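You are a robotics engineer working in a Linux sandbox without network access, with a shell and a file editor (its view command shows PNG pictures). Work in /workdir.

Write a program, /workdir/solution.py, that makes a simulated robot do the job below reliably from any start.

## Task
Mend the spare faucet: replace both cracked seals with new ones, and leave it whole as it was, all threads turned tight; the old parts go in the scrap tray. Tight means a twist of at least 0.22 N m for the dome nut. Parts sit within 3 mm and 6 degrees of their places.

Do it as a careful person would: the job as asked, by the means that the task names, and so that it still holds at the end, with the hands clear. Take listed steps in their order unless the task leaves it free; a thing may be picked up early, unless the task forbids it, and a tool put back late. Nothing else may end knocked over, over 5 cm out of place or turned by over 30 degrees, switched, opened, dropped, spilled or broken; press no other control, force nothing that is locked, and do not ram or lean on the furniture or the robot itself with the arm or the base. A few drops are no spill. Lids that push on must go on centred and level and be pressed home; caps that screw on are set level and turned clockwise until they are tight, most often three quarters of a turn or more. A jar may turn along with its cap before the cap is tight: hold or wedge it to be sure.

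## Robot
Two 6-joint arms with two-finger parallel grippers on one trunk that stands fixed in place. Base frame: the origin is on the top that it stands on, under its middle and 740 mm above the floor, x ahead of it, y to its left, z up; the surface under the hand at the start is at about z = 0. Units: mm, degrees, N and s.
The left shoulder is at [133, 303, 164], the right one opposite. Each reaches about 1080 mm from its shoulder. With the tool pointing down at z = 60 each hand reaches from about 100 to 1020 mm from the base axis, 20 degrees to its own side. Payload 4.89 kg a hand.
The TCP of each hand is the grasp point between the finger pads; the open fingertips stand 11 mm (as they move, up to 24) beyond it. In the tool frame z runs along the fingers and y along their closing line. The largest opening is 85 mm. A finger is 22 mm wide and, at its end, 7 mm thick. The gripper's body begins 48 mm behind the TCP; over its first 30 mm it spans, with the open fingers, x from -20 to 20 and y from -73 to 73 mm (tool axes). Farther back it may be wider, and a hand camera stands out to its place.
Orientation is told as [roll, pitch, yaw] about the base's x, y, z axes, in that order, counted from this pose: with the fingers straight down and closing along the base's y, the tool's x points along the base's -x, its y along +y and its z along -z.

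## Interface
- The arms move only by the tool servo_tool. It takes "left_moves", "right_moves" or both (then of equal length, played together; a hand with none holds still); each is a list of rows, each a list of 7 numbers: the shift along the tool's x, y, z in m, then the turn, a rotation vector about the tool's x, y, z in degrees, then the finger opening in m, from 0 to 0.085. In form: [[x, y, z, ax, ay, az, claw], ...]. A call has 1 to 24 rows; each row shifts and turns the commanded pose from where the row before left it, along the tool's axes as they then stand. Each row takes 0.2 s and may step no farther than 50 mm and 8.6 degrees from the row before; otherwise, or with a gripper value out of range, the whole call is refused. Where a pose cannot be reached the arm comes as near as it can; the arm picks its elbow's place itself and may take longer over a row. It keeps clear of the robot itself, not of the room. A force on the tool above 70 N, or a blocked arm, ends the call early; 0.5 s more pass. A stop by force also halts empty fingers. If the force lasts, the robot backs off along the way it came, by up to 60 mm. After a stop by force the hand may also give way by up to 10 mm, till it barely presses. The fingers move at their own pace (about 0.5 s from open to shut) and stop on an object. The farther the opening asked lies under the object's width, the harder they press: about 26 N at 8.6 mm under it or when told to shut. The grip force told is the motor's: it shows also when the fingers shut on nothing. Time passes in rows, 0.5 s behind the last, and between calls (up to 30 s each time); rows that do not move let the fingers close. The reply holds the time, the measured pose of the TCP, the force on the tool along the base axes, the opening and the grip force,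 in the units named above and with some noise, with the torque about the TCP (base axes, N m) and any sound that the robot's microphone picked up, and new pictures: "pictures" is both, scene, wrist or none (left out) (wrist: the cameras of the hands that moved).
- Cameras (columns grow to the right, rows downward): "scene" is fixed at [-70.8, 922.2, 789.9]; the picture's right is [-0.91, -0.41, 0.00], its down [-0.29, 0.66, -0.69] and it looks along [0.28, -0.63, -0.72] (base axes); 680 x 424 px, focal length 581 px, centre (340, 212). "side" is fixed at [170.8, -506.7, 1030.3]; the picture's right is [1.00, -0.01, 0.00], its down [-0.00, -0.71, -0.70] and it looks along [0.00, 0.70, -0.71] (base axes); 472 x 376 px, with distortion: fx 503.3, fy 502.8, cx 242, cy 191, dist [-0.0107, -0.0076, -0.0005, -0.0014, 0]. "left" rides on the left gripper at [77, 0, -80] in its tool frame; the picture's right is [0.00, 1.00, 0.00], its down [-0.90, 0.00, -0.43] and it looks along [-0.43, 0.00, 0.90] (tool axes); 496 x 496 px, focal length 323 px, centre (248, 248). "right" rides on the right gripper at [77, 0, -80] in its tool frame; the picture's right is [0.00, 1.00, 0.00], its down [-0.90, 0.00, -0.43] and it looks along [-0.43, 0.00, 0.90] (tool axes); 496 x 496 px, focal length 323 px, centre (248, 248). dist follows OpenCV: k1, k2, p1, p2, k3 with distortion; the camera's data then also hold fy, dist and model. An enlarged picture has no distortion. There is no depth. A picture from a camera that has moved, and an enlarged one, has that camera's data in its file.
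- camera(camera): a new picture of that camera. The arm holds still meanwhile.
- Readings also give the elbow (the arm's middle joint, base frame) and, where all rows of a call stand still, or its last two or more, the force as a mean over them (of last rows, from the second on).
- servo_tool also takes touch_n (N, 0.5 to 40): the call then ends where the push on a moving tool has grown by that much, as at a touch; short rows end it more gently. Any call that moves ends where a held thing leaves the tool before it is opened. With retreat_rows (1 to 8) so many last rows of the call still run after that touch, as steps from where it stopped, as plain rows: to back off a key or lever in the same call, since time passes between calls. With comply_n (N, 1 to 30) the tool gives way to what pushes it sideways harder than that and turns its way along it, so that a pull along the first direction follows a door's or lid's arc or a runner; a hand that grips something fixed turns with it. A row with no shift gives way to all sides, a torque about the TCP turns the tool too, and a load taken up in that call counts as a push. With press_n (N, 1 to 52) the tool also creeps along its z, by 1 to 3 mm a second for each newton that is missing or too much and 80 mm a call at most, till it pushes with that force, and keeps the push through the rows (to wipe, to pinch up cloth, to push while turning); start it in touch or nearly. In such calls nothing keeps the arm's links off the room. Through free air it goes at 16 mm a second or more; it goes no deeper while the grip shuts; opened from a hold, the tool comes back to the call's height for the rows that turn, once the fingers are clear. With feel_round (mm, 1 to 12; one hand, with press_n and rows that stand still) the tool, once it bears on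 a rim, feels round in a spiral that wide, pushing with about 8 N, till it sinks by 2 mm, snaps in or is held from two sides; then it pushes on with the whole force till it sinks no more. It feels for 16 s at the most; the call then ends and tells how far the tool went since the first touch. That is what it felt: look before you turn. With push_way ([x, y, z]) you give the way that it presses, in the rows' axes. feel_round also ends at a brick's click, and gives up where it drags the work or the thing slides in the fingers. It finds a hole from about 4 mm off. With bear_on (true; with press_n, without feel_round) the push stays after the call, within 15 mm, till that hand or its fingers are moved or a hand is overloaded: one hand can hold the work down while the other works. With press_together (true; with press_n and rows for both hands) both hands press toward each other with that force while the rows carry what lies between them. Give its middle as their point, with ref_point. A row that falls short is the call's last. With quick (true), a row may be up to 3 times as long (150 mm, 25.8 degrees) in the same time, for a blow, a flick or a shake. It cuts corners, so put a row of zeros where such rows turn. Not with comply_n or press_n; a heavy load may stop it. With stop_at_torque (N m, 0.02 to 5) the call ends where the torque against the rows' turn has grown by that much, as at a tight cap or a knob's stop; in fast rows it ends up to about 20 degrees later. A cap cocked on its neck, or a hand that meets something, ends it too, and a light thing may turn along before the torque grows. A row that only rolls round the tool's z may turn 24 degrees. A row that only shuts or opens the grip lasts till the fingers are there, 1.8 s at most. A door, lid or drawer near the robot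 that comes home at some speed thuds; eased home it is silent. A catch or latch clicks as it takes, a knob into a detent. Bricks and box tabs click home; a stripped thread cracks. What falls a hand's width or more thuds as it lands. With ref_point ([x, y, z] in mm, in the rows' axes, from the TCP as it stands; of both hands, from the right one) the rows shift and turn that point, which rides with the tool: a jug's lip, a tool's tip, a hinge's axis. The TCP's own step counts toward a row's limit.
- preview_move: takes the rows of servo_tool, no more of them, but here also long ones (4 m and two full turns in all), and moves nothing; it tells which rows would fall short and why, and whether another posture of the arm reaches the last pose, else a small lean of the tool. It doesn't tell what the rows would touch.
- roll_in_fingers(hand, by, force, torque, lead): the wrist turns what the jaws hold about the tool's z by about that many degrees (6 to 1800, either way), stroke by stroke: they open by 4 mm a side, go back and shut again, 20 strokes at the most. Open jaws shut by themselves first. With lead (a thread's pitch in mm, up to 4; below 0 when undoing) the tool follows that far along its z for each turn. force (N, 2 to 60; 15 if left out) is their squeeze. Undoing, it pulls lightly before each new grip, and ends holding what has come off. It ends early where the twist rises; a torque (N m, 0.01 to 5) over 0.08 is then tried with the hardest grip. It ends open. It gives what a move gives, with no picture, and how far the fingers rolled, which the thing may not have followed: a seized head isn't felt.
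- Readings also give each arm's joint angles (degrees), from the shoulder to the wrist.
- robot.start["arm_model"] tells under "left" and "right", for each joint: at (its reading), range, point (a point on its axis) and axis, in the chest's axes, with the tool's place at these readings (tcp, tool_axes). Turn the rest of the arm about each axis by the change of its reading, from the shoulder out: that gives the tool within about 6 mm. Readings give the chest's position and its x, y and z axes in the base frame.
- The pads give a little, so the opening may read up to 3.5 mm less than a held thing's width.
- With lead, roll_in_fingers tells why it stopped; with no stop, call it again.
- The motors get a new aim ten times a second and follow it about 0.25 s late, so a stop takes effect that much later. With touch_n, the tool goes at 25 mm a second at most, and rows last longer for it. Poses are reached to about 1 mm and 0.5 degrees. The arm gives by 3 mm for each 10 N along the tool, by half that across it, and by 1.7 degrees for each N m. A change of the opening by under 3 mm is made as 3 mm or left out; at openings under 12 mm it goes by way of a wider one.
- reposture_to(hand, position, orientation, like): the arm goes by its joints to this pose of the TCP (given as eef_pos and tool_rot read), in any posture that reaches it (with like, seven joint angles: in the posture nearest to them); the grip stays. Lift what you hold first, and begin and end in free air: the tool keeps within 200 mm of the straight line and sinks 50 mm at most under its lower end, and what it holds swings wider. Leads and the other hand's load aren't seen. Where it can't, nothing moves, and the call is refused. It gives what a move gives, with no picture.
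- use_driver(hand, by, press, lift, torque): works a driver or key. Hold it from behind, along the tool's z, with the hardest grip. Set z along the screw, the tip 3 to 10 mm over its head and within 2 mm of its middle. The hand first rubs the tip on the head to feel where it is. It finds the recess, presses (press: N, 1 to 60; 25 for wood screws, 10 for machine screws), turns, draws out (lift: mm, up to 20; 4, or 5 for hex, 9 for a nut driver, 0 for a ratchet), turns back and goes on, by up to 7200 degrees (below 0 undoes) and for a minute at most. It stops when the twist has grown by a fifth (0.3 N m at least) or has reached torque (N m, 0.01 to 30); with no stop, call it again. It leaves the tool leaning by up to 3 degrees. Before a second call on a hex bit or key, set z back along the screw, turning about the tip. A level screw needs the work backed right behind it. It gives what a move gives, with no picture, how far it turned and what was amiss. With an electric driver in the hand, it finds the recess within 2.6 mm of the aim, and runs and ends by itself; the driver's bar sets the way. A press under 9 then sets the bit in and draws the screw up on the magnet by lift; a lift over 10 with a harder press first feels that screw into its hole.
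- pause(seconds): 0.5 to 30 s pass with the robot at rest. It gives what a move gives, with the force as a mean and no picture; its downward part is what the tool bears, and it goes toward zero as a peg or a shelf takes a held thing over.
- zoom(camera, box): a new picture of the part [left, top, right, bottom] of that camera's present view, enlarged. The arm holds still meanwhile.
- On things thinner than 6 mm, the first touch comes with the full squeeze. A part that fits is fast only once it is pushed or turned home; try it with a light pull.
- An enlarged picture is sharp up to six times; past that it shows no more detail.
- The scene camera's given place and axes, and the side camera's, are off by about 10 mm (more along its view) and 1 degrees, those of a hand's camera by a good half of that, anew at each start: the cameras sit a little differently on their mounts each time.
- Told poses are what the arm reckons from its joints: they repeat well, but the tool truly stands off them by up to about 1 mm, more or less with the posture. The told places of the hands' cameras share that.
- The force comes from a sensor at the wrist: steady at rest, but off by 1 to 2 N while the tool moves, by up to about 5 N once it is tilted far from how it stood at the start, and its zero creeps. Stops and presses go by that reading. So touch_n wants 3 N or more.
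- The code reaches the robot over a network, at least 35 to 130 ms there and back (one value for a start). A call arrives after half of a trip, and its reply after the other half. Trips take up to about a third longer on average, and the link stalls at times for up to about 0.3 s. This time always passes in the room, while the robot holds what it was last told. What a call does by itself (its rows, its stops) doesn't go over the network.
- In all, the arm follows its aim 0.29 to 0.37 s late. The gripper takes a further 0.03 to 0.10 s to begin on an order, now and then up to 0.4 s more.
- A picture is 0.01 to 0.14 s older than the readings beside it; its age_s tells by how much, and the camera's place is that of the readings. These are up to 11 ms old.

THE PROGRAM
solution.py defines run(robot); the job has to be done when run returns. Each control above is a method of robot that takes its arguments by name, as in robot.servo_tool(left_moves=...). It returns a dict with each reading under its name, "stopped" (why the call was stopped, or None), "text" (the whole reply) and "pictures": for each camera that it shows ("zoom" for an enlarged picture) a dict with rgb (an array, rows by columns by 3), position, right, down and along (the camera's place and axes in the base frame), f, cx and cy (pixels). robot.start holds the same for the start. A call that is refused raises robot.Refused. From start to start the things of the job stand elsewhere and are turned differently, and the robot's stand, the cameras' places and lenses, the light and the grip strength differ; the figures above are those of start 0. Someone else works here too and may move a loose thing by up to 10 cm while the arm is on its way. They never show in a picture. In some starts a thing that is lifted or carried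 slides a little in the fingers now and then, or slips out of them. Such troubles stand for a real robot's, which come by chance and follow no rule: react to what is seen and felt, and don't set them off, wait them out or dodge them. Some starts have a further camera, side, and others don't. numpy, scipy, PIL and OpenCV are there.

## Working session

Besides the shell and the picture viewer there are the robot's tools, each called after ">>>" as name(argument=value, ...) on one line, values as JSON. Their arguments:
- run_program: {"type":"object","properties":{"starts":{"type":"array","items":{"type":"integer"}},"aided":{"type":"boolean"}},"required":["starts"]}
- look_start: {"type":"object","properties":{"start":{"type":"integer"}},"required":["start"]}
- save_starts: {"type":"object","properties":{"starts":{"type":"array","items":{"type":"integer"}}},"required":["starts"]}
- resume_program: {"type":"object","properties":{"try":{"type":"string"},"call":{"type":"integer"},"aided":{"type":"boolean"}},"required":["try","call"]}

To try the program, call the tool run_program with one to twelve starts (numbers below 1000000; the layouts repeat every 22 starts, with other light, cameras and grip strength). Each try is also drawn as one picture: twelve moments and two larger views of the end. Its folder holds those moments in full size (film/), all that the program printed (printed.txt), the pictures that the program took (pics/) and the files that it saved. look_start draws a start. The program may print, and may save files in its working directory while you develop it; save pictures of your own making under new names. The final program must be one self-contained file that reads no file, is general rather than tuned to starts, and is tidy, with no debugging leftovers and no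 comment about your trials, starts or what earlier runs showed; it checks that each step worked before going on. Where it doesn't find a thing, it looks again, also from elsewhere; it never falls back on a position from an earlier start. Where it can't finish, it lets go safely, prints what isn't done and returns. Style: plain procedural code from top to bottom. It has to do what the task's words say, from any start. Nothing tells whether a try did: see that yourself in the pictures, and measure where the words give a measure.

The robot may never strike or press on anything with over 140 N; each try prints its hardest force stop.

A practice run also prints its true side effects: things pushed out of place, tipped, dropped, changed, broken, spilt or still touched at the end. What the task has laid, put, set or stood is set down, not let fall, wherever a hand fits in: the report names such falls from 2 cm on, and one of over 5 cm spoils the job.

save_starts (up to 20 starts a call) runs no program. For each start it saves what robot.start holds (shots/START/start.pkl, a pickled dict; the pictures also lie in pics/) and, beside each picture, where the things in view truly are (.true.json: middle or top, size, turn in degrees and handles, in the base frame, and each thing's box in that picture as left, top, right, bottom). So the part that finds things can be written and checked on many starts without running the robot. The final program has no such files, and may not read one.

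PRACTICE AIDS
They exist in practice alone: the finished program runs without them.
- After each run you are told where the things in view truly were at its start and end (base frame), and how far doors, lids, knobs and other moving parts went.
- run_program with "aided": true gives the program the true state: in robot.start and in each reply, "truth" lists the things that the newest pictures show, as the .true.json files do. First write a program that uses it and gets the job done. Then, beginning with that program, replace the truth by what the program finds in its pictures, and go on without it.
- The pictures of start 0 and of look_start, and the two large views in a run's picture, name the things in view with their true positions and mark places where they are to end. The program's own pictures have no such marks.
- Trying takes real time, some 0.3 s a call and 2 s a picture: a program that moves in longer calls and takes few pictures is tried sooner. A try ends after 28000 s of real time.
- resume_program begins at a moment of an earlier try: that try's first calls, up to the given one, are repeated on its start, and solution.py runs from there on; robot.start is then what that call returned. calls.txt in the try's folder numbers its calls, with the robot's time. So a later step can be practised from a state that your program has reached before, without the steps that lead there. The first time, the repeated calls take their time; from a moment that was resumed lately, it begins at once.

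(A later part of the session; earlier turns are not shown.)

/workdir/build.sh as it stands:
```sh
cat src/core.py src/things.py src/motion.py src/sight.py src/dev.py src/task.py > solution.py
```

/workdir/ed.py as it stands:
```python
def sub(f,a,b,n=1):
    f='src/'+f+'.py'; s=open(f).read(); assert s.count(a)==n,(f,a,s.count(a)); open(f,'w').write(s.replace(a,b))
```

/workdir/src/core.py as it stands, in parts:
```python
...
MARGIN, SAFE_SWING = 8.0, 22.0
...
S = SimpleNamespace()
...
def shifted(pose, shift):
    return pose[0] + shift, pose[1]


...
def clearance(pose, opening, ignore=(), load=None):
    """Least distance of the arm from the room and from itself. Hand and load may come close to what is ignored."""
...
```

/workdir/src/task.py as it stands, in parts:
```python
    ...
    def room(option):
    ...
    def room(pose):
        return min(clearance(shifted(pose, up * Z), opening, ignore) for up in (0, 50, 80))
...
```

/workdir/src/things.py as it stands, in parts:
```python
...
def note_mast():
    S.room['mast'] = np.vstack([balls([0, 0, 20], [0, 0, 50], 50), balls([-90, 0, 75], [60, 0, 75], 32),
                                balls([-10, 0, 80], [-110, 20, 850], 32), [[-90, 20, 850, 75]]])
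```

```bash
cd /workdir && sed -n 421,800p src/task.py
```

```text
    for _ in range(int(1000 / (high - low))):
        grip_nut()
        resisted = swing(low - high, stop_at_torque=TIGHTEN_TO)
        left = wrap(tool_yaw() - low)
        log('tighten', resisted, left, force())  # DEV
        if resisted:
            swing(-left)
        firm += resisted
        log('  then', [twist_on_post() for _ in range(3)])  # DEV
        fingers(54)
        if firm == 3:
            return leave_post()
        swing(high - low, step=8)
        move(axis_grip(NUT_FOOT, high, lean))
    raise Trouble('the nut does not get tight')


# ---------------------------------------------------------------- the spout

def plan_spout_lift():
    """The yaw, nearest to its own, and the hold at which the spout can be lifted and leaves the arm room."""
    def room(option):
        note_spout(option[0])
        over = np.sort([clearance(axis_grip(UPPER_SEAT, yaw), 54, ('post', 'spout')) for yaw in range(0, 360, 30)])
        del S.room['spout']
        return min(over[6], *(clearance(within(spout_on_post(HUB_FOOT + up), option[1]), 40, ('post', 'faucet'),
                                        load_of('spout', option[1]).shape) for up in (0, 45, 90)))
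    now = S.spout_yaw
    try:
        return roomiest([(S.home + offset, hold_on('spout', lean=lean, reach=9)) for lean in (TUBE_SLOPE, 13)
                         for offset in range(0, 100, 3)], room, 16)
    finally:
        note_spout(now)


def swivel_grip(yaw, tilt, flip):
    """The pose in which the fingers straddle the outer half of the tube, tilted about it."""
    return within((at_height(S.post, HUB_FOOT), turn(Z, yaw)), hold_on('spout', tilt, flip, 0, 10, TUBE_MIDDLE))


def swivel_way(goal):
    """Poses of the fingers round the tube from the spout's present yaw to the goal."""
    now = S.spout_yaw
    yaws = np.linspace(now, now + wrap(goal - now), int(abs(wrap(goal - now)) / 3) + 2)

    def way(first, last, flip):
        return [swivel_grip(yaw, tilt, flip) for yaw, tilt in zip(yaws, np.linspace(first, last, len(yaws)))]

    def room(option):
        poses, least = way(*option), []
        for index, back in [(0, 50), (-1, 50), (-1, 0)] + [(index, 0) for index in range(0, len(poses), 3)]:
            note_spout(yaws[index])
            least.append(clearance(drawn_back(poses[index], back), 38, ('spout',)))
        note_spout(now)
        return min(least)
    tilts = range(-48, 49, 8)
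    options = [(first, last, flip) for first in tilts for last in tilts for flip in (0, 180)
               if abs(first - last) <= abs(yaws[-1] - now)]
    option = roomiest(sorted(options, key=lambda option: abs(option[0]) + abs(option[1])), room, 16)
    log('swivel', now, goal, option, room(option))  # DEV
    return way(*option)


def held_yaw():
    """The yaw of the spout whose tube lies between the pads."""
    point, axes = tool_pose()
    centre = point + 10 * axes[:, 2] - at_height(S.post, HUB_FOOT)
    return bearing(centre + axes[:, 2] * (TUBE_MIDDLE[2] - centre[2]) / axes[2, 2])


def views_of_post():
    return [look_at(S.post + 70 * Z, 300, yaw + 20 * S.failures, tilt) for yaw, tilt in ((0, 15), (-90, 15), (180, -15))]


def straddle_tube(pose):
    fingers(38)
    travel(drawn_back(pose, 50))
    come_astride(pose)


def feel_spout():
    """The exact yaw of the spout, felt while the nut holds it."""
    if S.failures:
        measure_spout(views_of_post())
    straddle_tube(swivel_way(S.spout_yaw)[0])
    grip_fixed(17, 25)
    note_spout(held_yaw())
    log('felt', S.spout_yaw)  # DEV
    fingers(38)
    back_off(50)
    return S.spout_yaw


def swivel_spout(goal):
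    """Turn the loose spout by its tube."""
    if S.failures:
        measure_spout(views_of_post())
    way = swivel_way(goal)
    straddle_tube(way[0])
    fingers(24)
    del S.room['spout']
    try:
        stuck = follow(way[1:], touch_n=20)
        fingers(18)
    finally:
        note_spout(held_yaw())
    log('swivelled', S.spout_yaw, force())  # DEV
    if stuck or not holds(17, 25):
        raise Trouble('the spout does not swivel')
    fingers(38)
    back_off(50)


def take_spout_off():
    """Lift the spout off and lay it aside. After a mishap it may hang anywhere on the post, or be off already."""
    height, dip = HUB_FOOT, SPOUT_SAG
    if S.failures:
        upright = KINDS['spout'].lies[0]
        fit = fit_on_post(views_of_post(), upright.outline, range(50, 115, 3), range(2, 25, 4))
        if fit.score < upright.score:
            return find('spout')
        height, dip = fit.height, fit.dip
        note_spout(fit.yaw, height)
    pose = within(spout_on_post(height, dip), S.spout_hold)
    fingers(44)
    travel(drawn_back(pose, 70))
    come_astride(pose)
    fingers(0)
    if not holds(*KINDS['spout'].widths):
        raise Trouble('the fingers found no hold on the spout')
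    del S.room['spout']
    S.load = load_of('spout')
    move(within(spout_on_post(height + 1.5), S.spout_hold), 1)
    if feel(within(spout_on_post(STUD_TOP + 5), S.spout_hold), 15, 4):
        check_load()
        raise Trouble('the spout sticks on the post')
    rise(25)
    check_load()
    park()


def fetch_spout():
    """Take the spout with the hold that suits the post. Where there is no room for that, first lay it elsewhere."""
    def room(hold):
        return min(clearance(drawn_back(within(frame, hold), back), 54, ('spout',)) for back in (0, 70))
    others = [hold_on('spout', 0, flip, lean, 9) for lean in (10, 35, -10) for flip in (0, 180)]
    for _ in range(3):
        fit = find_upright('spout')
        frame = lying('spout', fit.origin, fit.yaw)
        hold = roomiest([S.spout_hold] + others, room, MARGIN)
        fingers(54)
        travel(drawn_back(within(frame, hold), 70))
        check_still_there('spout', fit)
        come_astride(within(frame, hold))
        fingers(0)
        lift_load(load_of('spout', hold), 10)
        if hold is S.spout_hold:
            return
        park()
    raise Trouble('the spout cannot be taken the right way')


def put_spout_on():
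    if S.failures:
        take_spout_off()
    fetch_spout()
    S.spout_yaw = S.lift_yaw
    over = within(spout_on_post(STUD_TOP + 6), S.spout_hold)
    travel(shifted(over, 25 * Z))
    move(over, 15)
    move(over)
    if feel(shifted(over, -19 * Z), 3, 1.5):
        raise Trouble('the hub missed the post')
    centre_on_stud()
    if not slide_home(HUB_FOOT + S.spout_hold[0][2]):
        raise Trouble('the spout does not go home')
    check_load()
    S.load = None
    note_spout(S.spout_yaw)
    fingers(44)
    back_off(75)


# ---------------------------------------------------------------- the seals

def pick_ring(name, wanted=lambda fit: True):
    """Take a seal from the table by its outside."""
    fit = find_upright(name, wanted)
    pose = table_grip(fit.origin, 5, 48, (), (0, 15, 25, 35, 45), fingertip(30) - 5)
    pose = shifted(pose, 11 * np.hypot(*pose[1][:2, 2]) * Z)
    fingers(48)
    travel(shifted(pose, 75 * Z))
    check_still_there(name, fit)
    move(shifted(pose, 18 * Z), 25)
    if feel(shifted(pose, -6 * Z), 3, 2) and tool_pose()[0][2] > pose[0][2] + 4:
        raise Trouble('the fingers did not pass the seal')
    log('table at', tool_pose()[0][2] - pose[0][2], 'lean', np.degrees(np.arccos(-pose[1][2, 2])))  # DEV
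    rise(2.8)
    fingers(22.5)
    lift_load(load_of(name, within(inverse(lying(name, fit.origin, tool_yaw())), S.aim)), 20)


def pick_ring_upright(name, wanted=lambda fit: True):
    """A seal that only a leaning hand can reach is first carried to where there is more room."""
    for _ in range(3):
        pick_ring(name, wanted)
        if S.load.hold[1][2, 2] < -0.99:
            return
        park()
    raise Trouble(f'the {name} cannot be taken from above')


def in_tray(tray, point):
    return np.all(np.abs((point - tray.origin) @ turn(Z, tray.yaw))[:2] < TRAY_HALF - 14)


def find_tray():
    """The tray, with the places of the old seals in it."""
    tray = find('tray')
    tray.seals = [fit.origin for fit in sightings('old seal', tray.views, tray.origin, 60)
                  if fit.worth > 1.2 and in_tray(tray, fit.origin)]
    log('in tray', tray.seals)  # DEV
    return tray


def lay_in_tray(tray):
    """Set the seal down in the tray, beside what lies there and away from the arm's base."""
    spots = [tray.origin + turn(Z, tray.yaw) @ [x, y, 0] for x in (-23, 23) for y in (-6, 6)]
    spot = max(spots, key=lambda spot: (min([40] + [flat_distance(spot, seal) for seal in tray.seals]),
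                                        flat_distance(spot, S.shoulder)))
    pose = table_grip(spot, TRAY_FLOOR + RING_HEIGHT / 2, 44, ('tray',), (0, 12, 22, 32, 42), fingertip(18) - 1)
    log('tray lean', np.degrees(np.arccos(-pose[1][2, 2])))  # DEV
    S.places['old seal'] = [spot]
    lay_down(shifted(pose, 20 * np.hypot(*pose[1][:2, 2]) * Z), 8)


def pull_old_seal(seat):
    """Pull the cracked seal off the post and carry it to the tray."""
    foot = stack_height(seat) - RING_HEIGHT if S.failures else seat
    if foot < seat - RING_HEIGHT / 2:
        return
    tray, axes = find_tray(), ring_axes(seat)
    fingers(46)
    come_round((at_height(S.post, max(foot, seat) + 0.3 + fingertip(36)), axes))
    fingers(0)
    if not holds(32, 39):
        raise Trouble('the fingers found no seal on the post')
    S.load = load_of('old seal')
    move((at_height(S.post, STUD_TOP + 12), axes), 8)
    follow(line(S.aim, (at_height(S.post, STUD_TOP + 32), axes), 3))
    leave_post()
    check_load()
    lay_in_tray(tray)


def gather_old_seals(count):
    """Make sure that so many old seals lie in the tray, and fetch any that has got elsewhere."""
    for _ in range(count + 1):
        tray = find_tray()
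        if len(tray.seals) >= count:
            return
        pick_ring_upright('old seal', lambda fit: not in_tray(tray, fit.origin))
        lay_in_tray(tray)
    raise Trouble('an old seal is not in the tray')


def slip_seal_on(seat):
    """Let the squeezed seal round itself on the stud, and take it down to its seat."""
    over = at_height(S.post, STUD_TOP + fingertip(22) + 5), ring_axes(seat)
    travel(shifted(over, 35 * Z))
    move(over, 18)
    check_load()
    S.load = None
    for opening, depth in ((22.5, 14), (26.5, 17), (30, 20)):
        S.opening = opening
        feel(shifted(over, -depth * Z), 20, 2.5)
        log('wedge', S.now['left_gripper_width'], S.now['left_gripper_force'], force(), bool(S.now['stopped']))  # DEV
        if S.now['left_gripper_width'] > 32:
            break
    return push_seal_down(seat)


def push_seal_down(seat):
    """Slide the seal between the fingers down the post, and tell how high its top then stands."""
    fingers(30.5)
    if holds(32, 39):
        slide_home(seat + fingertip(36) + 2)
    log('let go at', tool_pose()[0][2] - fingertip(36) - seat, S.now['left_gripper_width'])  # DEV
    fingers(46)
    rise(16)
    top = feel_stack(seat, 8)
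    fingers(50)
    leave_post()
    return top


def fit_new_seal(seat):
    top = stack_height(seat) if S.failures else seat
    if top < seat + RING_HEIGHT / 2:
        pick_ring_upright('new seal')
        top = slip_seal_on(seat)
    for _ in range(5):
        if top < seat + RING_HEIGHT / 2:
            S.places['new seal'].append(S.post)
            raise Trouble('the new seal missed the post')
        if top < seat + RING_HEIGHT + 2.5:
            return
        fingers(50)
        come_round((at_height(S.post, top - RING_HEIGHT + fingertip(36)), ring_axes(seat, S.aim[1][:, 1])))
        top = push_seal_down(seat)
    raise Trouble('the new seal does not go home')


# ---------------------------------------------------------------- the job

def note_spout_home():
    S.home = feel_spout()


def swing_spout_aside():
    """The spout at home bars the arm's way over the post, so it is swivelled aside under the eased nut."""
    S.lift_yaw, S.spout_hold = plan_spout_lift()
    swivel_spout(S.lift_yaw)
    S.eased_top = nut_top()


def close_faucet():
    """Swivel the spout back to where it was, and tighten the nut on it."""
    if S.failures:
        measure_spout(views_of_post())
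        loosen_nut()
    swivel_spout(S.home + 1)
    tighten_nut()
    if abs(wrap(feel_spout() - S.home)) > 3.5:
        raise Trouble('the spout turned with the nut')


JOB = (('take the right arm aside', park_right_arm), ('get the left arm ready', unfold_left_arm),
       ('look over the table', survey), ('find the scrap tray', find_tray),
       ('note where the spout points', note_spout_home), ('ease the dome nut', loosen_nut),
       ('swivel the spout aside', swing_spout_aside), ('take the dome nut off', take_nut_off),
       ('pull the upper cracked seal', lambda: pull_old_seal(UPPER_SEAT)), ('scrap it', lambda: gather_old_seals(1)),
       ('take the spout off', take_spout_off),
       ('pull the lower cracked seal', lambda: pull_old_seal(LOWER_SEAT)), ('scrap it', lambda: gather_old_seals(2)),
       ('fit the lower new seal', lambda: fit_new_seal(LOWER_SEAT)), ('put the spout on', put_spout_on),
       ('fit the upper new seal', lambda: fit_new_seal(UPPER_SEAT)), ('put the dome nut on', put_nut_on),
       ('tighten the dome nut', close_faucet), ('check the scrap tray', lambda: gather_old_seals(2)))


def attempt(name, step):
    """Do a step, and begin it anew after a mishap. True if it worked."""
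    for failures in range(5):
        S.failures = failures
        log('==', name, failures, S.now['time_s'])  # DEV
        try:
            step()
            return True
        except (Trouble, S.robot.Refused) as trouble:
            print(f'Trying to {name}: {trouble}')
            log('TROUBLE', trouble, tool_pose()[0])  # DEV
            get_clear()
    return False


def run(robot):
    S.robot, S.now, S.opening, S.load = robot, robot.start, 85.0, None
    S.room, S.places, S.views = {}, defaultdict(list), []
    S.mount_error, S.bare = np.zeros(6), np.zeros(len(TABLE_CELLS), bool)
    S.shoulder = np.add(robot.start['chest position'], robot.start['arm_model']['left']['point'][0])
    S.aim = tool_pose()
    note_mast()
    for index, (name, step) in enumerate(JOB):
        if not attempt(name, step):
            print('Not done:', '; '.join(name for name, _ in JOB[index:]))
            return
    print('The faucet is mended.')
```

```bash
cd /workdir && cat lab.py | head -120; cat t8.py; cat lg.sh tl.sh last.sh; ls runs | tail -15
```

```text
import pickle, sys, glob, json, time, os
from PIL import Image
for f in ('core','things','motion','sight','task'): exec(open(f'src/{f}.py').read())
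np.set_printoptions(precision=1, suppress=True, linewidth=200)
def log(*a): pass
def trace(o): pass
def named(T, name): return [t for t in T if t['name'] == name]
def cen(t): return np.array(t.get('centre',t.get('top')),float)
def run_dir(k): return sorted(glob.glob(f'runs/{k}*'))
def load(run, which=None):
    K=pickle.load(open(f'{run}/views.pkl','rb')); S.mount_error=K[-1]['mount']; S.shoulder=np.array([60,420,164.1]); S.room=K[-1]['room']
    F=[f for f in sorted(glob.glob(f'{run}/pics/*_left.png'), key=lambda f:int(os.path.basename(f).split('_')[0])) if not f.endswith('/000_left.png')]
    F=F[-len(K):] if len(F)>len(K) else F
    V=[]
    for i,(k,f) in enumerate(zip(K,F)):
        k['file']=f
        if which is None or i in which:
            k['picture']['rgb']=np.array(Image.open(f).convert('RGB')); V.append(view_of(k['picture'],k['pose'],k['opening']))
        else: V.append(None)
    return K,V
def image(v): return np.clip(np.exp(v.light)-20,0,255).astype(np.uint8)[...,::-1].copy()
def draw(v,outline,origin,yaw,im=None,col=(0,255,0)):
    if im is None: im=image(v)
    o=turned(outline,turn(Z,yaw),origin); px,sc=project(v,o[:,:3]); w=project(v,o[:,:3]+o[:,3:6])[0]-px; w/=abs(w); px=px+1j*w*sc*o[:,6]
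    for p in px:
        if abs(p)<2000: cv2.circle(im,(int(round(p.real)),int(round(p.imag))),1,col,-1)
    return im
def sheet(ims,out,cols=4,size=None):
    ims=[cv2.resize(i,(size,size),interpolation=cv2.INTER_AREA if size<i.shape[0] else cv2.INTER_CUBIC) if size else i for i in ims]
    ims+= [np.zeros_like(ims[0])]*(-len(ims)%cols)
    cv2.imwrite(out,np.vstack([np.hstack(ims[i:i+cols]) for i in range(0,len(ims),cols)]))
def crop(im,p,r):
    big=cv2.copyMakeBorder(im,600,600,600,600,cv2.BORDER_CONSTANT); x,y=int(np.clip(p.real,-300,800))+600,int(np.clip(p.imag,-300,800))+600
    return big[y-r:y+r,x-r:x+r].copy()
def why(pose, opening, ignore=(), load=None):
    joints = joints_for(pose)
    if joints is None: return 'noIK'
    near, arm = arm_shape(joints)
    fingers, hand = (placed(shape, *pose) for shape in hand_shape(opening))
    moving = np.vstack([fingers, hand] + ([] if load is None else [placed(load, *pose)]))
    d={'self':gap(moving, near) - 24,'table':(hand[:, 2] - hand[:, 3]).min()}
    for name, shape in S.room.items():
        for part,b in (('shoulder',arm[:2]),('upper',arm[2:13]),('far',arm[13:])): d[name+'/'+part]=gap(b,shape)
        if name not in ignore: d[name+'/hand']=gap(moving,shape)
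    return [(k,round(v)) for k,v in sorted(d.items(),key=lambda kv:kv[1])[:3]], round(joints[0])
def stage(run,k=-1):
    K,V=load(run,()); S.room=dict(K[k]['room']); S.post=at_height(S.room['post'][0],0); S.failures=0; S.home=S.spout_yaw=-114.; S.load=None
    S.now={'left_eef_pos':[300,400,300],'left_tool_rot':[0,0,0]}; return K
def truth_of(start):
    T={}
    for f in sorted(glob.glob(f'shots/{start}/pics/*.true.json')):
        for t in json.load(open(f))['things']:
            if t['name']=='leaflet' and cen(t)[1]<0: continue
            T.setdefault((t['name'],tuple(np.round(cen(t)[:2]/20))),t)
    return list(T.values())
def stage_truth(start, shift=(0,0,0)):
    T=truth_of(start); S.room={}; S.places=defaultdict(list); S.shoulder=np.array([60,420,164.1]); note_mast()
    S.post=at_height(cen(named(T,'dome nut')[0]),0); note_faucet(S.post,Y); S.failures=0; S.home=-114.; S.load=None; note_spout(-114.)
    l=min(named(T,'leaflet'),key=lambda t:flat_distance(cen(t),S.post)); corners=at_height(cen(l),0)+shift+LEAFLET@turn(Z,l['yaw']).T
    S.room['leaflet'] = np.vstack([balls(foot, top, 14, 20) for foot, top in zip(np.linspace(corners[0], corners[1], 22), np.linspace(corners[3], corners[2], 22))])
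    t=named(T,'fix scrap')[0]; note_loose('tray',at_height(cen(t),0),t['yaw'])
    S.now={'left_eef_pos':[300,400,300],'left_tool_rot':[0,0,0]}; return T
def located(name, runs=('055','056','058','059','06','07','08','09')):
    out=[]
    for run in sorted(r for p in runs for r in run_dir(p)):
        if not os.path.exists(run+'/trace.txt') or not os.path.exists(run+'/views.pkl'): continue
        views=[]
        for l in open(run+'/trace.txt'):
            if l.startswith('# view'): views.append(int(l.split()[2]))
            if l.startswith('# located '+name): out.append((run,views[-3:]))
    return out
TRUE_NAMES = {'new seal': 'seal', 'old seal': 'cracked seal', 'nut': 'dome nut', 'spout': 'swivel spout', 'tray': 'fix scrap'}
from lab import *
for start in (0,1,3,4,9,19,21):
  for shift in ((0,0,0),(-5,0,0),(5,0,0)):
    stage_truth(start,shift); t=time.time()
    yaw,hold=plan_spout_lift(); out=[]
    def log(*a): out.append(a[1:])
    swivel_way(yaw); note_spout(yaw); swivel_way(-113.)
    print(start,shift,yaw,round(np.degrees(np.arccos(-hold[1][2,2]))),[(o[2],round(o[3])) for o in out],round(time.time()-t,1))
# usage: lg.sh run from-pattern n : log lines after a pattern
grep '^#' runs/$1*/trace.txt | grep -v '# view\|# post\|# stroke' | sed 's/\.00//g; s/, /,/g' | grep -m1 -A${3:-30} -- "$2" | cut -c1-${4:-170}
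# usage: tl.sh run pattern before after [nth]: raw trace round a pattern
f=$(ls runs/$1/trace.txt); n=$(grep -n -- "$2" $f | sed -n ${5:-1}p | cut -d: -f1); sed -n "$((n-$3)),$((n+$4))p" $f | sed 's/, /,/g; s/ T\[[^]]*\]//; s/ q[-0-9.]*//' | cut -c1-${W:-175}
# usage: last.sh [n] [k]: log lines of the k-th newest run
d=$(ls -d runs/* | sort | tail -${2:-1} | head -1); echo $d; grep '^#' $d/trace.txt | tail -${1:-60} | cut -c1-170
056_start4
056_start5
056_start6
057_start0
058_start1
058_start3
059_start3
060_start0
061_start0
062_start0
063_start0
064_start0
065_start0
066_start0
067_start0
```

View /workdir/start0/pics/000_scene.png

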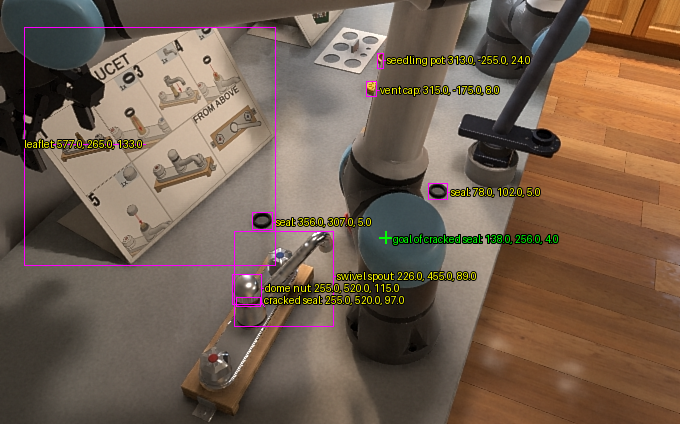

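```bash
cd /workdir && cat ed.py && cat > e1.py <<'EOF'
from ed import sub
sub('core',"body = [(0, 0, -85, 38), (0, 0, -120, 42), (0, 0, -160, 42), (82, 0, -92, 30), (48, 0, -125, 22)]",
 "body = [(0, 0, -85, 38), (0, 0, -120, 42), (0, 0, -160, 42), (-42, 0, -102, 22), (82, 0, -92, 25),\n            (48, 0, -125, 22)]")
sub('things','''def note_mast():
''','''def note_surroundings():
    """The walls behind and beside the table, and the mast between the arms."""
    S.room['walls'] = np.array([[FAR_WALL + 1e5, 500, 200, 1e5], [400, SIDE_WALL + 1e5, 200, 1e5]])
''')
sub('core',"MARGIN, SAFE_SWING = 8.0, 22.0","MARGIN, SAFE_SWING, FAR_WALL, SIDE_WALL = 8.0, 22.0, 725.0, 1180.0")
sub('task',"    note_mast()\n","    note_surroundings()\n")
sub('task','''        return min(apart, *(clearance(shifted(pose, up * Z), 54) + 30 * (pose[1][2, 2] > -0.9)
                            for pose in poses for up in (0, 60)))
''','''        return min(apart, *(clearance(shifted(pose, up * Z), 54) * (4 if pose[1][2, 2] > -0.9 else 1)
                            for pose in poses for up in (0, 60)))
''')
EOF
python3 e1.py; sed -i 's/note_mast()/note_surroundings()/' lab.py; sed -i 's/for start in (0,1,3,4,9,19,21)/for start in range(22)/; s/for shift in ((0,0,0),(-5,0,0),(5,0,0))/for shift in ((-5,0,0),)/' t8.py; python3 t8.py
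```

```text
def sub(f,a,b,n=1):
    f='src/'+f+'.py'; s=open(f).read(); assert s.count(a)==n,(f,a,s.count(a)); open(f,'w').write(s.replace(a,b))/workdir/t8.py:8: RuntimeWarning: invalid value encountered in arccos
  print(start,shift,yaw,round(np.degrees(np.arccos(-hold[1][2,2]))),[(o[2],round(o[3])) for o in out],round(time.time()-t,1))
Traceback (most recent call last):
  File "/workdir/t8.py", line 8, in <module>
    print(start,shift,yaw,round(np.degrees(np.arccos(-hold[1][2,2]))),[(o[2],round(o[3])) for o in out],round(time.time()-t,1))
                          ~~~~~^^^^^^^^^^^^^^^^^^^^^^^^^^^^^^^^^^^^^^
ValueError: cannot convert float NaN to integer
```

```bash
cd /workdir && sed -i 's/np.arccos(-hold\[1\]\[2,2\])/np.arccos(min(1,-hold[1][2,2]))/' t8.py && time python3 t8.py
```

```text
0 (-5, 0, 0) -45.0 0 [] 5.8
1 (-5, 0, 0) -87.0 0 [] 0.2
2 (-5, 0, 0) -45.0 0 [] 6.5
3 (-5, 0, 0) -63.0 11 [] 4.4
4 (-5, 0, 0) -60.0 11 [] 4.6
5 (-5, 0, 0) -45.0 0 [] 5.7
6 (-5, 0, 0) -87.0 0 [] 0.2
7 (-5, 0, 0) -87.0 0 [] 0.2
8 (-5, 0, 0) -45.0 0 [] 5.7
9 (-5, 0, 0) -45.0 0 [] 5.9
10 (-5, 0, 0) -45.0 0 [] 5.7
11 (-5, 0, 0) -87.0 0 [] 0.2
12 (-5, 0, 0) -45.0 0 [] 5.7
13 (-5, 0, 0) -87.0 0 [] 0.2
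14 (-5, 0, 0) -45.0 0 [] 5.7
15 (-5, 0, 0) -45.0 0 [] 5.8
16 (-5, 0, 0) -45.0 0 [] 5.7
17 (-5, 0, 0) -87.0 0 [] 0.2
18 (-5, 0, 0) -87.0 0 [] 0.2
19 (-5, 0, 0) -87.0 0 [] 0.2
20 (-5, 0, 0) -45.0 0 [] 5.6
21 (-5, 0, 0) -54.0 11 [] 5.1
real	1m20.132s
user	1m18.385s
sys	0m0.122s
```

```bash
cd /workdir && sh build.sh
```

```text
(no output)
```

>>> run_program(starts=[110,117,118,119,120,121,122,123], aided=true)

```text
start 110: the program ran to its end; ended at 1011 s after 590 calls; force stops 0; side effects: none; picture: runs/068_start110/film.png
truly, at the start (base frame, mm): seal middle [78.0, 102.0, 5.0], turned 112.0 degrees; swivel spout middle [226.0, 455.0, 89.0], turned -114.0 degrees; seal middle [356.0, 307.0, 5.0], turned 36.0 degrees; dome nut middle [255.0, 520.0, 115.0], turned -90.0 degrees; cracked seal middle [255.0, 520.0, 97.0], turned -90.0 degrees; fix scrap top [138.0, 256.0, 4.0], turned -43.0 degrees; leaflet middle [577.0, 265.0, 133.0], turned -99.0 degrees; spares block middle [250.0, 45.0, 10.0], turned -90.0 degrees
truly, at the end (base frame, mm): seal middle [256.0, 520.0, 97.0], turned -13.0 degrees; swivel spout middle [226.0, 455.0, 89.0], turned -115.0 degrees; seal middle [255.0, 519.0, 49.0], turned -35.0 degrees; dome nut middle [255.0, 520.0, 115.0], turned 87.0 degrees; cracked seal middle [118.0, 270.0, 9.0], turned 16.0 degrees; cracked seal middle [152.0, 235.0, 9.0], turned -18.0 degrees; fix scrap top [138.0, 256.0, 4.0], turned -43.0 degrees; scrap tray middle [138.0, 256.0, 11.0], turned -43.0 degrees; spares block middle [250.0, 45.0, 10.0], turned -90.0 degrees; leaflet middle [577.0, 265.0, 133.0], turned -99.0 degrees; seedling pot middle [313.0, -335.0, 24.0], turned -90.0 degrees; seedling pot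 middle [313.0, -255.0, 24.0], turned -90.0 degrees; pot deck middle [435.0, -325.0, 13.0], turned -90.0 degrees; seedling pot middle [240.0, -375.0, 24.0], turned -90.0 degrees; seedling pot middle [240.0, -295.0, 24.0], turned -90.0 degrees; leaflet middle [629.0, -500.0, 133.0], turned -90.0 degrees
Trying to put the spout on: the spout does not go home
The faucet is mended.

start 117: the program ran to its end; ended at 1150 s after 651 calls; force stops 0; side effects: none; picture: runs/068_start117/film.png
truly, at the start (base frame, mm): seal middle [336.0, 232.0, 5.0], turned -139.0 degrees; swivel spout middle [226.0, 555.0, 89.0], turned -114.0 degrees; seal middle [325.0, 151.0, 5.0], turned 162.0 degrees; dome nut middle [255.0, 620.0, 115.0], turned -90.0 degrees; cracked seal middle [255.0, 620.0, 97.0], turned -90.0 degrees; fix scrap top [255.0, 396.0, 4.0], turned 82.0 degrees; leaflet middle [524.0, 312.0, 133.0], turned -103.0 degrees; vent cap middle [315.0, -75.0, 8.0], turned -90.0 degrees; spares block middle [250.0, 145.0, 10.0], turned -90.0 degrees; seedling pot middle [313.0, -155.0, 24.0], turned -90.0 degrees
truly, at the end (base frame, mm): seal middle [256.0, 620.0, 97.0], turned 165.0 degrees; swivel spout middle [227.0, 555.0, 89.0], turned -114.0 degrees; seal middle [255.0, 619.0, 49.0], turned 143.0 degrees; dome nut middle [255.0, 620.0, 115.0], turned 157.0 degrees; cracked seal middle [253.0, 373.0, 9.0], turned -17.0 degrees; cracked seal middle [265.0, 419.0, 9.0], turned 167.0 degrees; fix scrap top [256.0, 396.0, 4.0], turned 82.0 degrees; scrap tray middle [256.0, 396.0, 11.0], turned 82.0 degrees; spares block middle [250.0, 145.0, 10.0], turned -90.0 degrees; leaflet middle [524.0, 312.0, 133.0], turned -103.0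 degrees; leaflet middle [630.0, -400.0, 133.0], turned -90.0 degrees; seedling pot middle [313.0, -235.0, 24.0], turned -90.0 degrees; propagator trough middle [270.0, -440.0, 30.0], turned -90.0 degrees; seedling pot middle [240.0, -275.0, 24.0], turned -90.0 degrees; pot deck middle [435.0, -225.0, 13.0], turned -90.0 degrees
Trying to put the spout on: the spout does not go home
Trying to put the spout on: the spout does not go home
Trying to check the scrap tray: the fingers did not pass the seal
The faucet is mended.

start 118: the program ran to its end; ended at 1113 s after 663 calls; force stops 0; side effects: none; picture: runs/068_start118/film.png
truly, at the start (base frame, mm): seal middle [247.0, 336.0, 5.0], turned 76.0 degrees; swivel spout middle [226.0, 455.0, 89.0], turned -114.0 degrees; seal middle [334.0, 74.0, 5.0], turned -114.0 degrees; dome nut middle [255.0, 520.0, 115.0], turned -90.0 degrees; cracked seal middle [255.0, 520.0, 97.0], turned -90.0 degrees; fix scrap top [153.0, 208.0, 4.0], turned 72.0 degrees; leaflet middle [514.0, 345.0, 133.0], turned -111.0 degrees; spares block middle [250.0, 45.0, 10.0], turned -90.0 degrees; vent cap middle [315.0, -175.0, 8.0], turned -90.0 degrees; seedling pot middle [240.0, -215.0, 24.0], turned -90.0 degrees; seedling pot middle [313.0, -255.0, 24.0], turned -90.0 degrees
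truly, at the end (base frame, mm): seal middle [256.0, 520.0, 97.0], turned 19.0 degrees; swivel spout middle [226.0, 455.0, 89.0], turned -115.0 degrees; seal middle [255.0, 519.0, 49.0], turned -149.0 degrees; dome nut middle [255.0, 520.0, 115.0], turned -128.0 degrees; cracked seal middle [167.0, 229.0, 9.0], turned 0.0 degrees; cracked seal middle [152.0, 185.0, 9.0], turned -22.0 degrees; fix scrap top [154.0, 208.0, 4.0], turned 72.0 degrees; scrap tray middle [154.0, 208.0, 11.0], turned 72.0 degrees; spares block middle [250.0, 45.0, 10.0], turned -90.0 degrees; leaflet middle [514.0, 345.0, 133.0], turned -111.0 degrees; seedling pot middle [313.0, -335.0, 24.0], turned -90.0 degrees; seedling pot middle [313.0, -255.0, 24.0], turned -90.0 degrees; pot deck middle [435.0, -325.0, 13.0], turned -90.0 degrees; seedling pot middle [240.0, -375.0, 24.0], turned -90.0 degrees; seedling pot middle [240.0, -295.0, 24.0], turned -90.0 degrees; leaflet middle [629.0, -500.0, 133.0], turned -90.0 degrees
Trying to put the spout on: the spout does not go home
The faucet is mended.

start 119: the program ran to its end; ended at 1519 s after 818 calls; force stops 5, the hardest at 98 N; side effects: none; picture: runs/068_start119/film.png
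truly, at the start (base frame, mm): seal middle [307.0, 328.0, 5.0], turned -157.0 degrees; swivel spout middle [226.0, 455.0, 89.0], turned -114.0 degrees; seal middle [238.0, 283.0, 5.0], turned 22.0 degrees; dome nut middle [255.0, 520.0, 115.0], turned -90.0 degrees; cracked seal middle [255.0, 520.0, 97.0], turned -90.0 degrees; fix scrap top [145.0, 167.0, 4.0], turned 100.0 degrees; leaflet middle [492.0, 316.0, 133.0], turned -90.0 degrees; spares block middle [250.0, 45.0, 10.0], turned -90.0 degrees
truly, at the end (base frame, mm): seal middle [256.0, 520.0, 97.0], turned 124.0 degrees; swivel spout middle [225.0, 456.0, 89.0], turned -116.0 degrees; seal middle [255.0, 520.0, 49.0], turned 4.0 degrees; dome nut middle [255.0, 520.0, 115.0], turned 125.0 degrees; cracked seal middle [149.0, 190.0, 9.0], turned -30.0 degrees; cracked seal middle [157.0, 143.0, 9.0], turned -26.0 degrees; fix scrap top [145.0, 166.0, 4.0], turned 100.0 degrees; scrap tray middle [145.0, 166.0, 11.0], turned 100.0 degrees; spares block middle [250.0, 45.0, 10.0], turned -90.0 degrees; leaflet middle [492.0, 316.0, 133.0], turned -90.0 degrees; seedling pot middle [313.0, -335.0, 24.0], turned -90.0 degrees; seedling pot middle [313.0, -255.0, 24.0], turned -90.0 degrees; pot deck middle [435.0, -325.0, 13.0], turned -90.0 degrees; seedling pot middle [240.0, -375.0, 24.0], turned -90.0 degrees; vent cap middle [315.0, -175.0, 8.0], turned -90.0 degrees; seedling pot middle [240.0, -295.0, 24.0], turned -90.0 degrees
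Trying to pull the lower cracked seal: the hand met something
Trying to put the spout on: the spout does not go home
The faucet is mended.

start 120: the program ran to its end; ended at 986 s after 570 calls; force stops 0; side effects: none; picture: runs/068_start120/film.png
truly, at the start (base frame, mm): seal middle [86.0, 200.0, 5.0], turned -116.0 degrees; swivel spout middle [226.0, 455.0, 89.0], turned -114.0 degrees; seal middle [183.0, -100.0, 5.0], turned 30.0 degrees; dome nut middle [255.0, 520.0, 115.0], turned -90.0 degrees; cracked seal middle [255.0, 520.0, 97.0], turned -90.0 degrees; fix scrap top [212.0, 274.0, 4.0], turned -41.0 degrees; spares block middle [250.0, 45.0, 10.0], turned -90.0 degrees; leaflet middle [573.0, 263.0, 133.0], turned -80.0 degrees; vent cap middle [315.0, -175.0, 8.0], turned -90.0 degrees; scrap tray middle [212.0, 274.0, 11.0], turned -41.0 degrees; seedling pot middle [240.0, -215.0, 24.0], turned -90.0 degrees; seedling pot middle [313.0, -255.0, 24.0], turned -90.0 degrees
truly, at the end (base frame, mm): swivel spout middle [225.0, 456.0, 89.0], turned -115.0 degrees; seal middle [255.0, 519.0, 49.0], turned -23.0 degrees; dome nut middle [255.0, 520.0, 115.0], turned 125.0 degrees; cracked seal middle [189.0, 286.0, 9.0], turned -136.0 degrees; cracked seal middle [224.0, 254.0, 9.0], turned -39.0 degrees; fix scrap top [212.0, 273.0, 4.0], turned -41.0 degrees; scrap tray middle [212.0, 273.0, 11.0], turned -41.0 degrees; spares block middle [250.0, 45.0, 10.0], turned -90.0 degrees; leaflet middle [573.0, 263.0, 133.0], turned -80.0 degrees; seedling pot middle [313.0, -335.0, 24.0], turned -90.0 degrees; seedling pot middle [313.0, -255.0, 24.0], turned -90.0 degrees; pot deck middle [435.0, -325.0, 13.0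], turned -90.0 degrees; seedling pot middle [240.0, -375.0, 24.0], turned -90.0 degrees; seedling pot middle [240.0, -295.0, 24.0], turned -90.0 degrees; leaflet middle [629.0, -500.0, 133.0], turned -90.0 degrees
The faucet is mended.

start 121: the program ran to its end; ended at 2228 s after 1077 calls; force stops 0; side effects: none; picture: runs/068_start121/film.png
truly, at the start (base frame, mm): seal middle [345.0, 178.0, 5.0], turned 90.0 degrees; swivel spout middle [226.0, 555.0, 89.0], turned -114.0 degrees; seal middle [392.0, 404.0, 5.0], turned 3.0 degrees; dome nut middle [255.0, 620.0, 115.0], turned -90.0 degrees; cracked seal middle [255.0, 620.0, 97.0], turned -90.0 degrees; fix scrap top [184.0, 312.0, 4.0], turned -84.0 degrees; leaflet middle [571.0, 325.0, 133.0], turned -96.0 degrees; vent cap middle [315.0, -75.0, 8.0], turned -90.0 degrees; spares block middle [250.0, 145.0, 10.0], turned -90.0 degrees; seedling pot middle [240.0, -115.0, 24.0], turned -90.0 degrees; seedling pot middle [313.0, -155.0, 24.0], turned -90.0 degrees; scrap tray middle [184.0, 312.0, 11.0], turned -84.0 degrees
truly, at the end (base frame, mm): seal middle [255.0, 619.0, 49.0], turned 52.0 degrees; swivel spout middle [227.0, 555.0, 89.0], turned -114.0 degrees; seal middle [256.0, 620.0, 97.0], turned -22.0 degrees; dome nut middle [255.0, 620.0, 115.0], turned -175.0 degrees; cracked seal middle [186.0, 336.0, 9.0], turned -53.0 degrees; cracked seal middle [191.0, 292.0, 9.0], turned -71.0 degrees; fix scrap top [184.0, 312.0, 4.0], turned -84.0 degrees; spares block middle [253.0, 133.0, 10.0], turned -90.0 degrees; scrap tray middle [184.0, 312.0, 11.0], turned -84.0 degrees; vent cap middle [315.0, -75.0, 8.0], turned -90.0 degrees; seedling pot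 middle [240.0, -115.0, 24.0], turned -90.0 degrees; leaflet middle [571.0, 325.0, 133.0], turned -96.0 degrees; seedling pot middle [313.0, -155.0, 24.0], turned -90.0 degrees; leaflet middle [630.0, -400.0, 133.0], turned -90.0 degrees; seedling pot middle [240.0, -195.0, 24.0], turned -90.0 degrees; seedling pot middle [313.0, -235.0, 24.0], turned -90.0 degrees
Trying to scrap it: the old seal slipped out of the fingers
Trying to scrap it: the old seal is nowhere to be seen
Trying to put the spout on: the spout does not go home
Trying to check the scrap tray: the old seal is nowhere to be seen
Trying to check the scrap tray: the old seal is nowhere to be seen
Trying to check the scrap tray: the old seal is nowhere to be seen
Trying to check the scrap tray: the fingers came down on something
Trying to check the scrap tray: the old seal slipped out of the fingers
Not done: check the scrap tray

start 122: the program ran to its end; ended at 1034 s after 610 calls; force stops 0; side effects: none; picture: runs/068_start122/film.png
truly, at the start (base frame, mm): seal middle [175.0, 320.0, 5.0], turned 129.0 degrees; swivel spout middle [226.0, 455.0, 89.0], turned -114.0 degrees; seal middle [31.0, 171.0, 5.0], turned -10.0 degrees; dome nut middle [255.0, 520.0, 115.0], turned -90.0 degrees; cracked seal middle [255.0, 520.0, 97.0], turned -90.0 degrees; fix scrap top [312.0, 261.0, 4.0], turned -94.0 degrees; spares block middle [250.0, 45.0, 10.0], turned -90.0 degrees; vent cap middle [315.0, -175.0, 8.0], turned -90.0 degrees; scrap tray middle [312.0, 261.0, 11.0], turned -94.0 degrees; leaflet middle [598.0, 294.0, 133.0], turned -84.0 degrees; seedling pot middle [240.0, -215.0, 24.0], turned -90.0 degrees; seedling pot middle [313.0, -255.0, 24.0], turned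 -90.0 degrees
truly, at the end (base frame, mm): seal middle [255.0, 520.0, 49.0], turned 3.0 degrees; swivel spout middle [225.0, 456.0, 89.0], turned -115.0 degrees; seal middle [256.0, 520.0, 97.0], turned -89.0 degrees; dome nut middle [255.0, 520.0, 115.0], turned -95.0 degrees; cracked seal middle [321.0, 284.0, 9.0], turned -75.0 degrees; cracked seal middle [317.0, 236.0, 9.0], turned -23.0 degrees; fix scrap top [312.0, 261.0, 4.0], turned -94.0 degrees; scrap tray middle [312.0, 261.0, 11.0], turned -94.0 degrees; leaflet middle [598.0, 294.0, 133.0], turned -84.0 degrees; spares block middle [250.0, 45.0, 10.0], turned -90.0 degrees; seedling pot middle [313.0, -335.0, 24.0], turned -90.0 degrees; seedling pot middle [313.0, -255.0, 24.0], turned -90.0 degrees; pot deck middle [435.0, -325.0, 13.0], turned -90.0 degrees; seedling pot middle [240.0, -375.0, 24.0], turned -90.0 degrees; seedling pot middle [240.0, -295.0, 24.0], turned -90.0 degrees; leaflet middle [629.0, -500.0, 133.0], turned -90.0 degrees
Trying to put the dome nut on: the nut does not go over the stud
The faucet is mended.

start 123: the program ran to its end; ended at 940 s after 525 calls; force stops 0; side effects: none; picture: runs/068_start123/film.png
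truly, at the start (base frame, mm): seal middle [170.0, 367.0, 5.0], turned 100.0 degrees; swivel spout middle [226.0, 555.0, 89.0], turned -114.0 degrees; seal middle [235.0, 278.0, 5.0], turned 71.0 degrees; dome nut middle [255.0, 620.0, 115.0], turned -90.0 degrees; cracked seal middle [255.0, 620.0, 97.0], turned -90.0 degrees; leaflet middle [516.0, 275.0, 133.0], turned -91.0 degrees; vent cap middle [315.0, -75.0, 8.0], turned -90.0 degrees; seedling pot middle [313.0, -155.0, 24.0], turned -90.0 degrees
truly, at the end (base frame, mm): seal middle [255.0, 619.0, 49.0], turned 90.0 degrees; swivel spout middle [227.0, 555.0, 89.0], turned -114.0 degrees; seal middle [256.0, 620.0, 97.0], turned 73.0 degrees; dome nut middle [255.0, 620.0, 115.0], turned -170.0 degrees; cracked seal middle [285.0, 396.0, 9.0], turned -104.0 degrees; cracked seal middle [323.0, 423.0, 9.0], turned -122.0 degrees; fix scrap top [302.0, 415.0, 4.0], turned 36.0 degrees; scrap tray middle [302.0, 415.0, 11.0], turned 36.0 degrees; leaflet middle [516.0, 275.0, 133.0], turned -91.0 degrees; spares block middle [250.0, 145.0, 10.0], turned -90.0 degrees; leaflet middle [630.0, -400.0, 133.0], turned -90.0 degrees; seedling pot middle [313.0, -235.0, 24.0], turned -90.0 degrees; propagator trough middle [270.0, -440.0, 30.0], turned -90.0 degrees; seedling pot middle [240.0, -275.0, 24.0], turned -90.0 degrees; pot deck middle [435.0, -225.0, 13.0], turned -90.0 degrees
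Trying to take the spout off: the spout slipped out of the fingers
The faucet is mended.
```

```bash
cd /workdir && for s in 110 117 120; do echo "--- $s"; sh lg.sh 068_start$s "== put the spout on" 42 | grep -v "sight\|again"; done
```

```text
--- 110
# == put the spout on 0 496.80
# located spout [384.7,745.2,0.0] 339.09 0 0.59 [TRUE,[452,707,28],-31,13]
# probe [4.46,-1.63]
# probe [4.59,-1.35]
# slid to 32.60
# probe [0.64,-0.14]
# probe [0.64,-0.35]
# slid to 32.40
# probe [0.57,0.07]
# probe [0.99,0.07]
# slid to 31.10
# probe [0.28,-0.56]
# probe [1.06,-0]
# slid to 23.60
# probe [-0.07,-0.42]
# probe [0.28,-0.07]
# TROUBLE the spout does not go home [292.9,482.3,117.5]
# park spout [330.3,239.5,0.0] -90
# laid at -0.60
# == put the spout on 1 601.20
# spout [-68,22] 53 0.31
# located spout [328.5,241.0,0.0] 270.08 0 0.76 [TRUE,[329,163,28],-90,12]
# located spout [328.7,240.9,0.0] 270.21 0 0.79 [TRUE,[329,163,28],-90,12]
# probe [3.04,-3.46]
# probe [3.11,-2.69]
# slid to -0.40
# == fit the upper new seal 0 686.90
# located new seal [78.3,102.1,0.0] 0 0 0.80 [TRUE,[78,102,5],112,0]
# table at -1.38 lean 0
# wedge 34.30 32.80 [0.0,1.3,0.5] False
# slid to -1
# let go at 1 35.30
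--- 117
# == put the spout on 0 465.40
# located spout [385.1,845.0,0.0] 336.08 0 0.61 [TRUE,[454,807,28],-31,13]
# probe [4.19,-1.40]
# probe [1.88,-4.52]
# slid to 27
# probe [0.69,-0.12]
# probe [0.59,-0.19]
# slid to 23.60
# probe [0,-0.33]
# probe [0.58,0.10]
# slid to 23.50
# probe [0.30,-0.42]
# probe [0.69,0.32]
# slid to 23
# probe [0.50,-0.81]
# probe [0.39,-0.01]
# TROUBLE the spout does not go home [258.2,568.7,116.9]
# park spout [255.2,879.6,0.0] 60
# laid at -0.50
# == put the spout on 1 570.30
# spout [-62,2] 56 0.27
# located spout [255.0,879.7,0.0] 60.52 0 0.64 [TRUE,[295,948,28],59,13]
# located spout [254.8,879.7,0.0] 60.26 0 0.70 [TRUE,[295,948,28],59,13]
# probe [4.13,-1.69]
# probe [1.66,-4.54]
# slid to 18.10
# probe [0.09,-0.63]
# probe [1,0.11]
# slid to 8.70
# probe [0.71,-0.32]
# probe [0.32,-0.18]
# slid to 7.70
# probe [0.31,-0.70]
# probe [0.09,-0.19]
# slid to 8.40
--- 120
# == put the spout on 0 522.60
# located spout [385.9,746.6,0.0] 330.58 0 0.74 [TRUE,[454,707,28],-30,13]
# probe [3.68,-2.76]
# probe [3.04,-3.39]
# slid to 5.90
# probe [0.07,-0.07]
# probe [0.49,-0.14]
# slid to -0.10
# == fit the upper new seal 0 587.50
# located new seal [84.8,199.6,0.0] 0 0 0.79 [TRUE,[86,200,5],-116,0]
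# table at -1.22 lean 15
# park new seal [535.6,595.2,0.0] -30
# laid at 0
# located new seal [536.7,595.3,0.0] 0 0 0.65 [TRUE,[536,595,5],166,0]
# table at -1.38 lean 0
# wedge 22.40 5.80 [-0.3,0.9,0.4] True
# wedge 36.10 36.80 [-0.3,1.4,0.5] False
# slid to 2.90
# let go at 4.90 36.10
# stack 103.56
# == put the dome nut on 0 671
# located nut [423.0,566.8,0.0] 0 0 0.44 [TRUE,[420,564,14],-8,0]
# nut met the stud at [0.2,0.1,6.3]
# nut top 131.70 [-0.9,1.0,1.0]
# nut top 131 [-0.7,0.8,0.3]
# == tighten the dome nut 0 780.20
# swivel -44.70 -112.70 [-8,-24,0] 12
# swivelled -112.80 [2.9,-1.0,-0.2]
# tighten False -0.01 [-3.1,-5.3,4.3]
#   then [-0.05,-0.04,0]
# tighten False 0.03 [-0.2,2.5,1.8]
```

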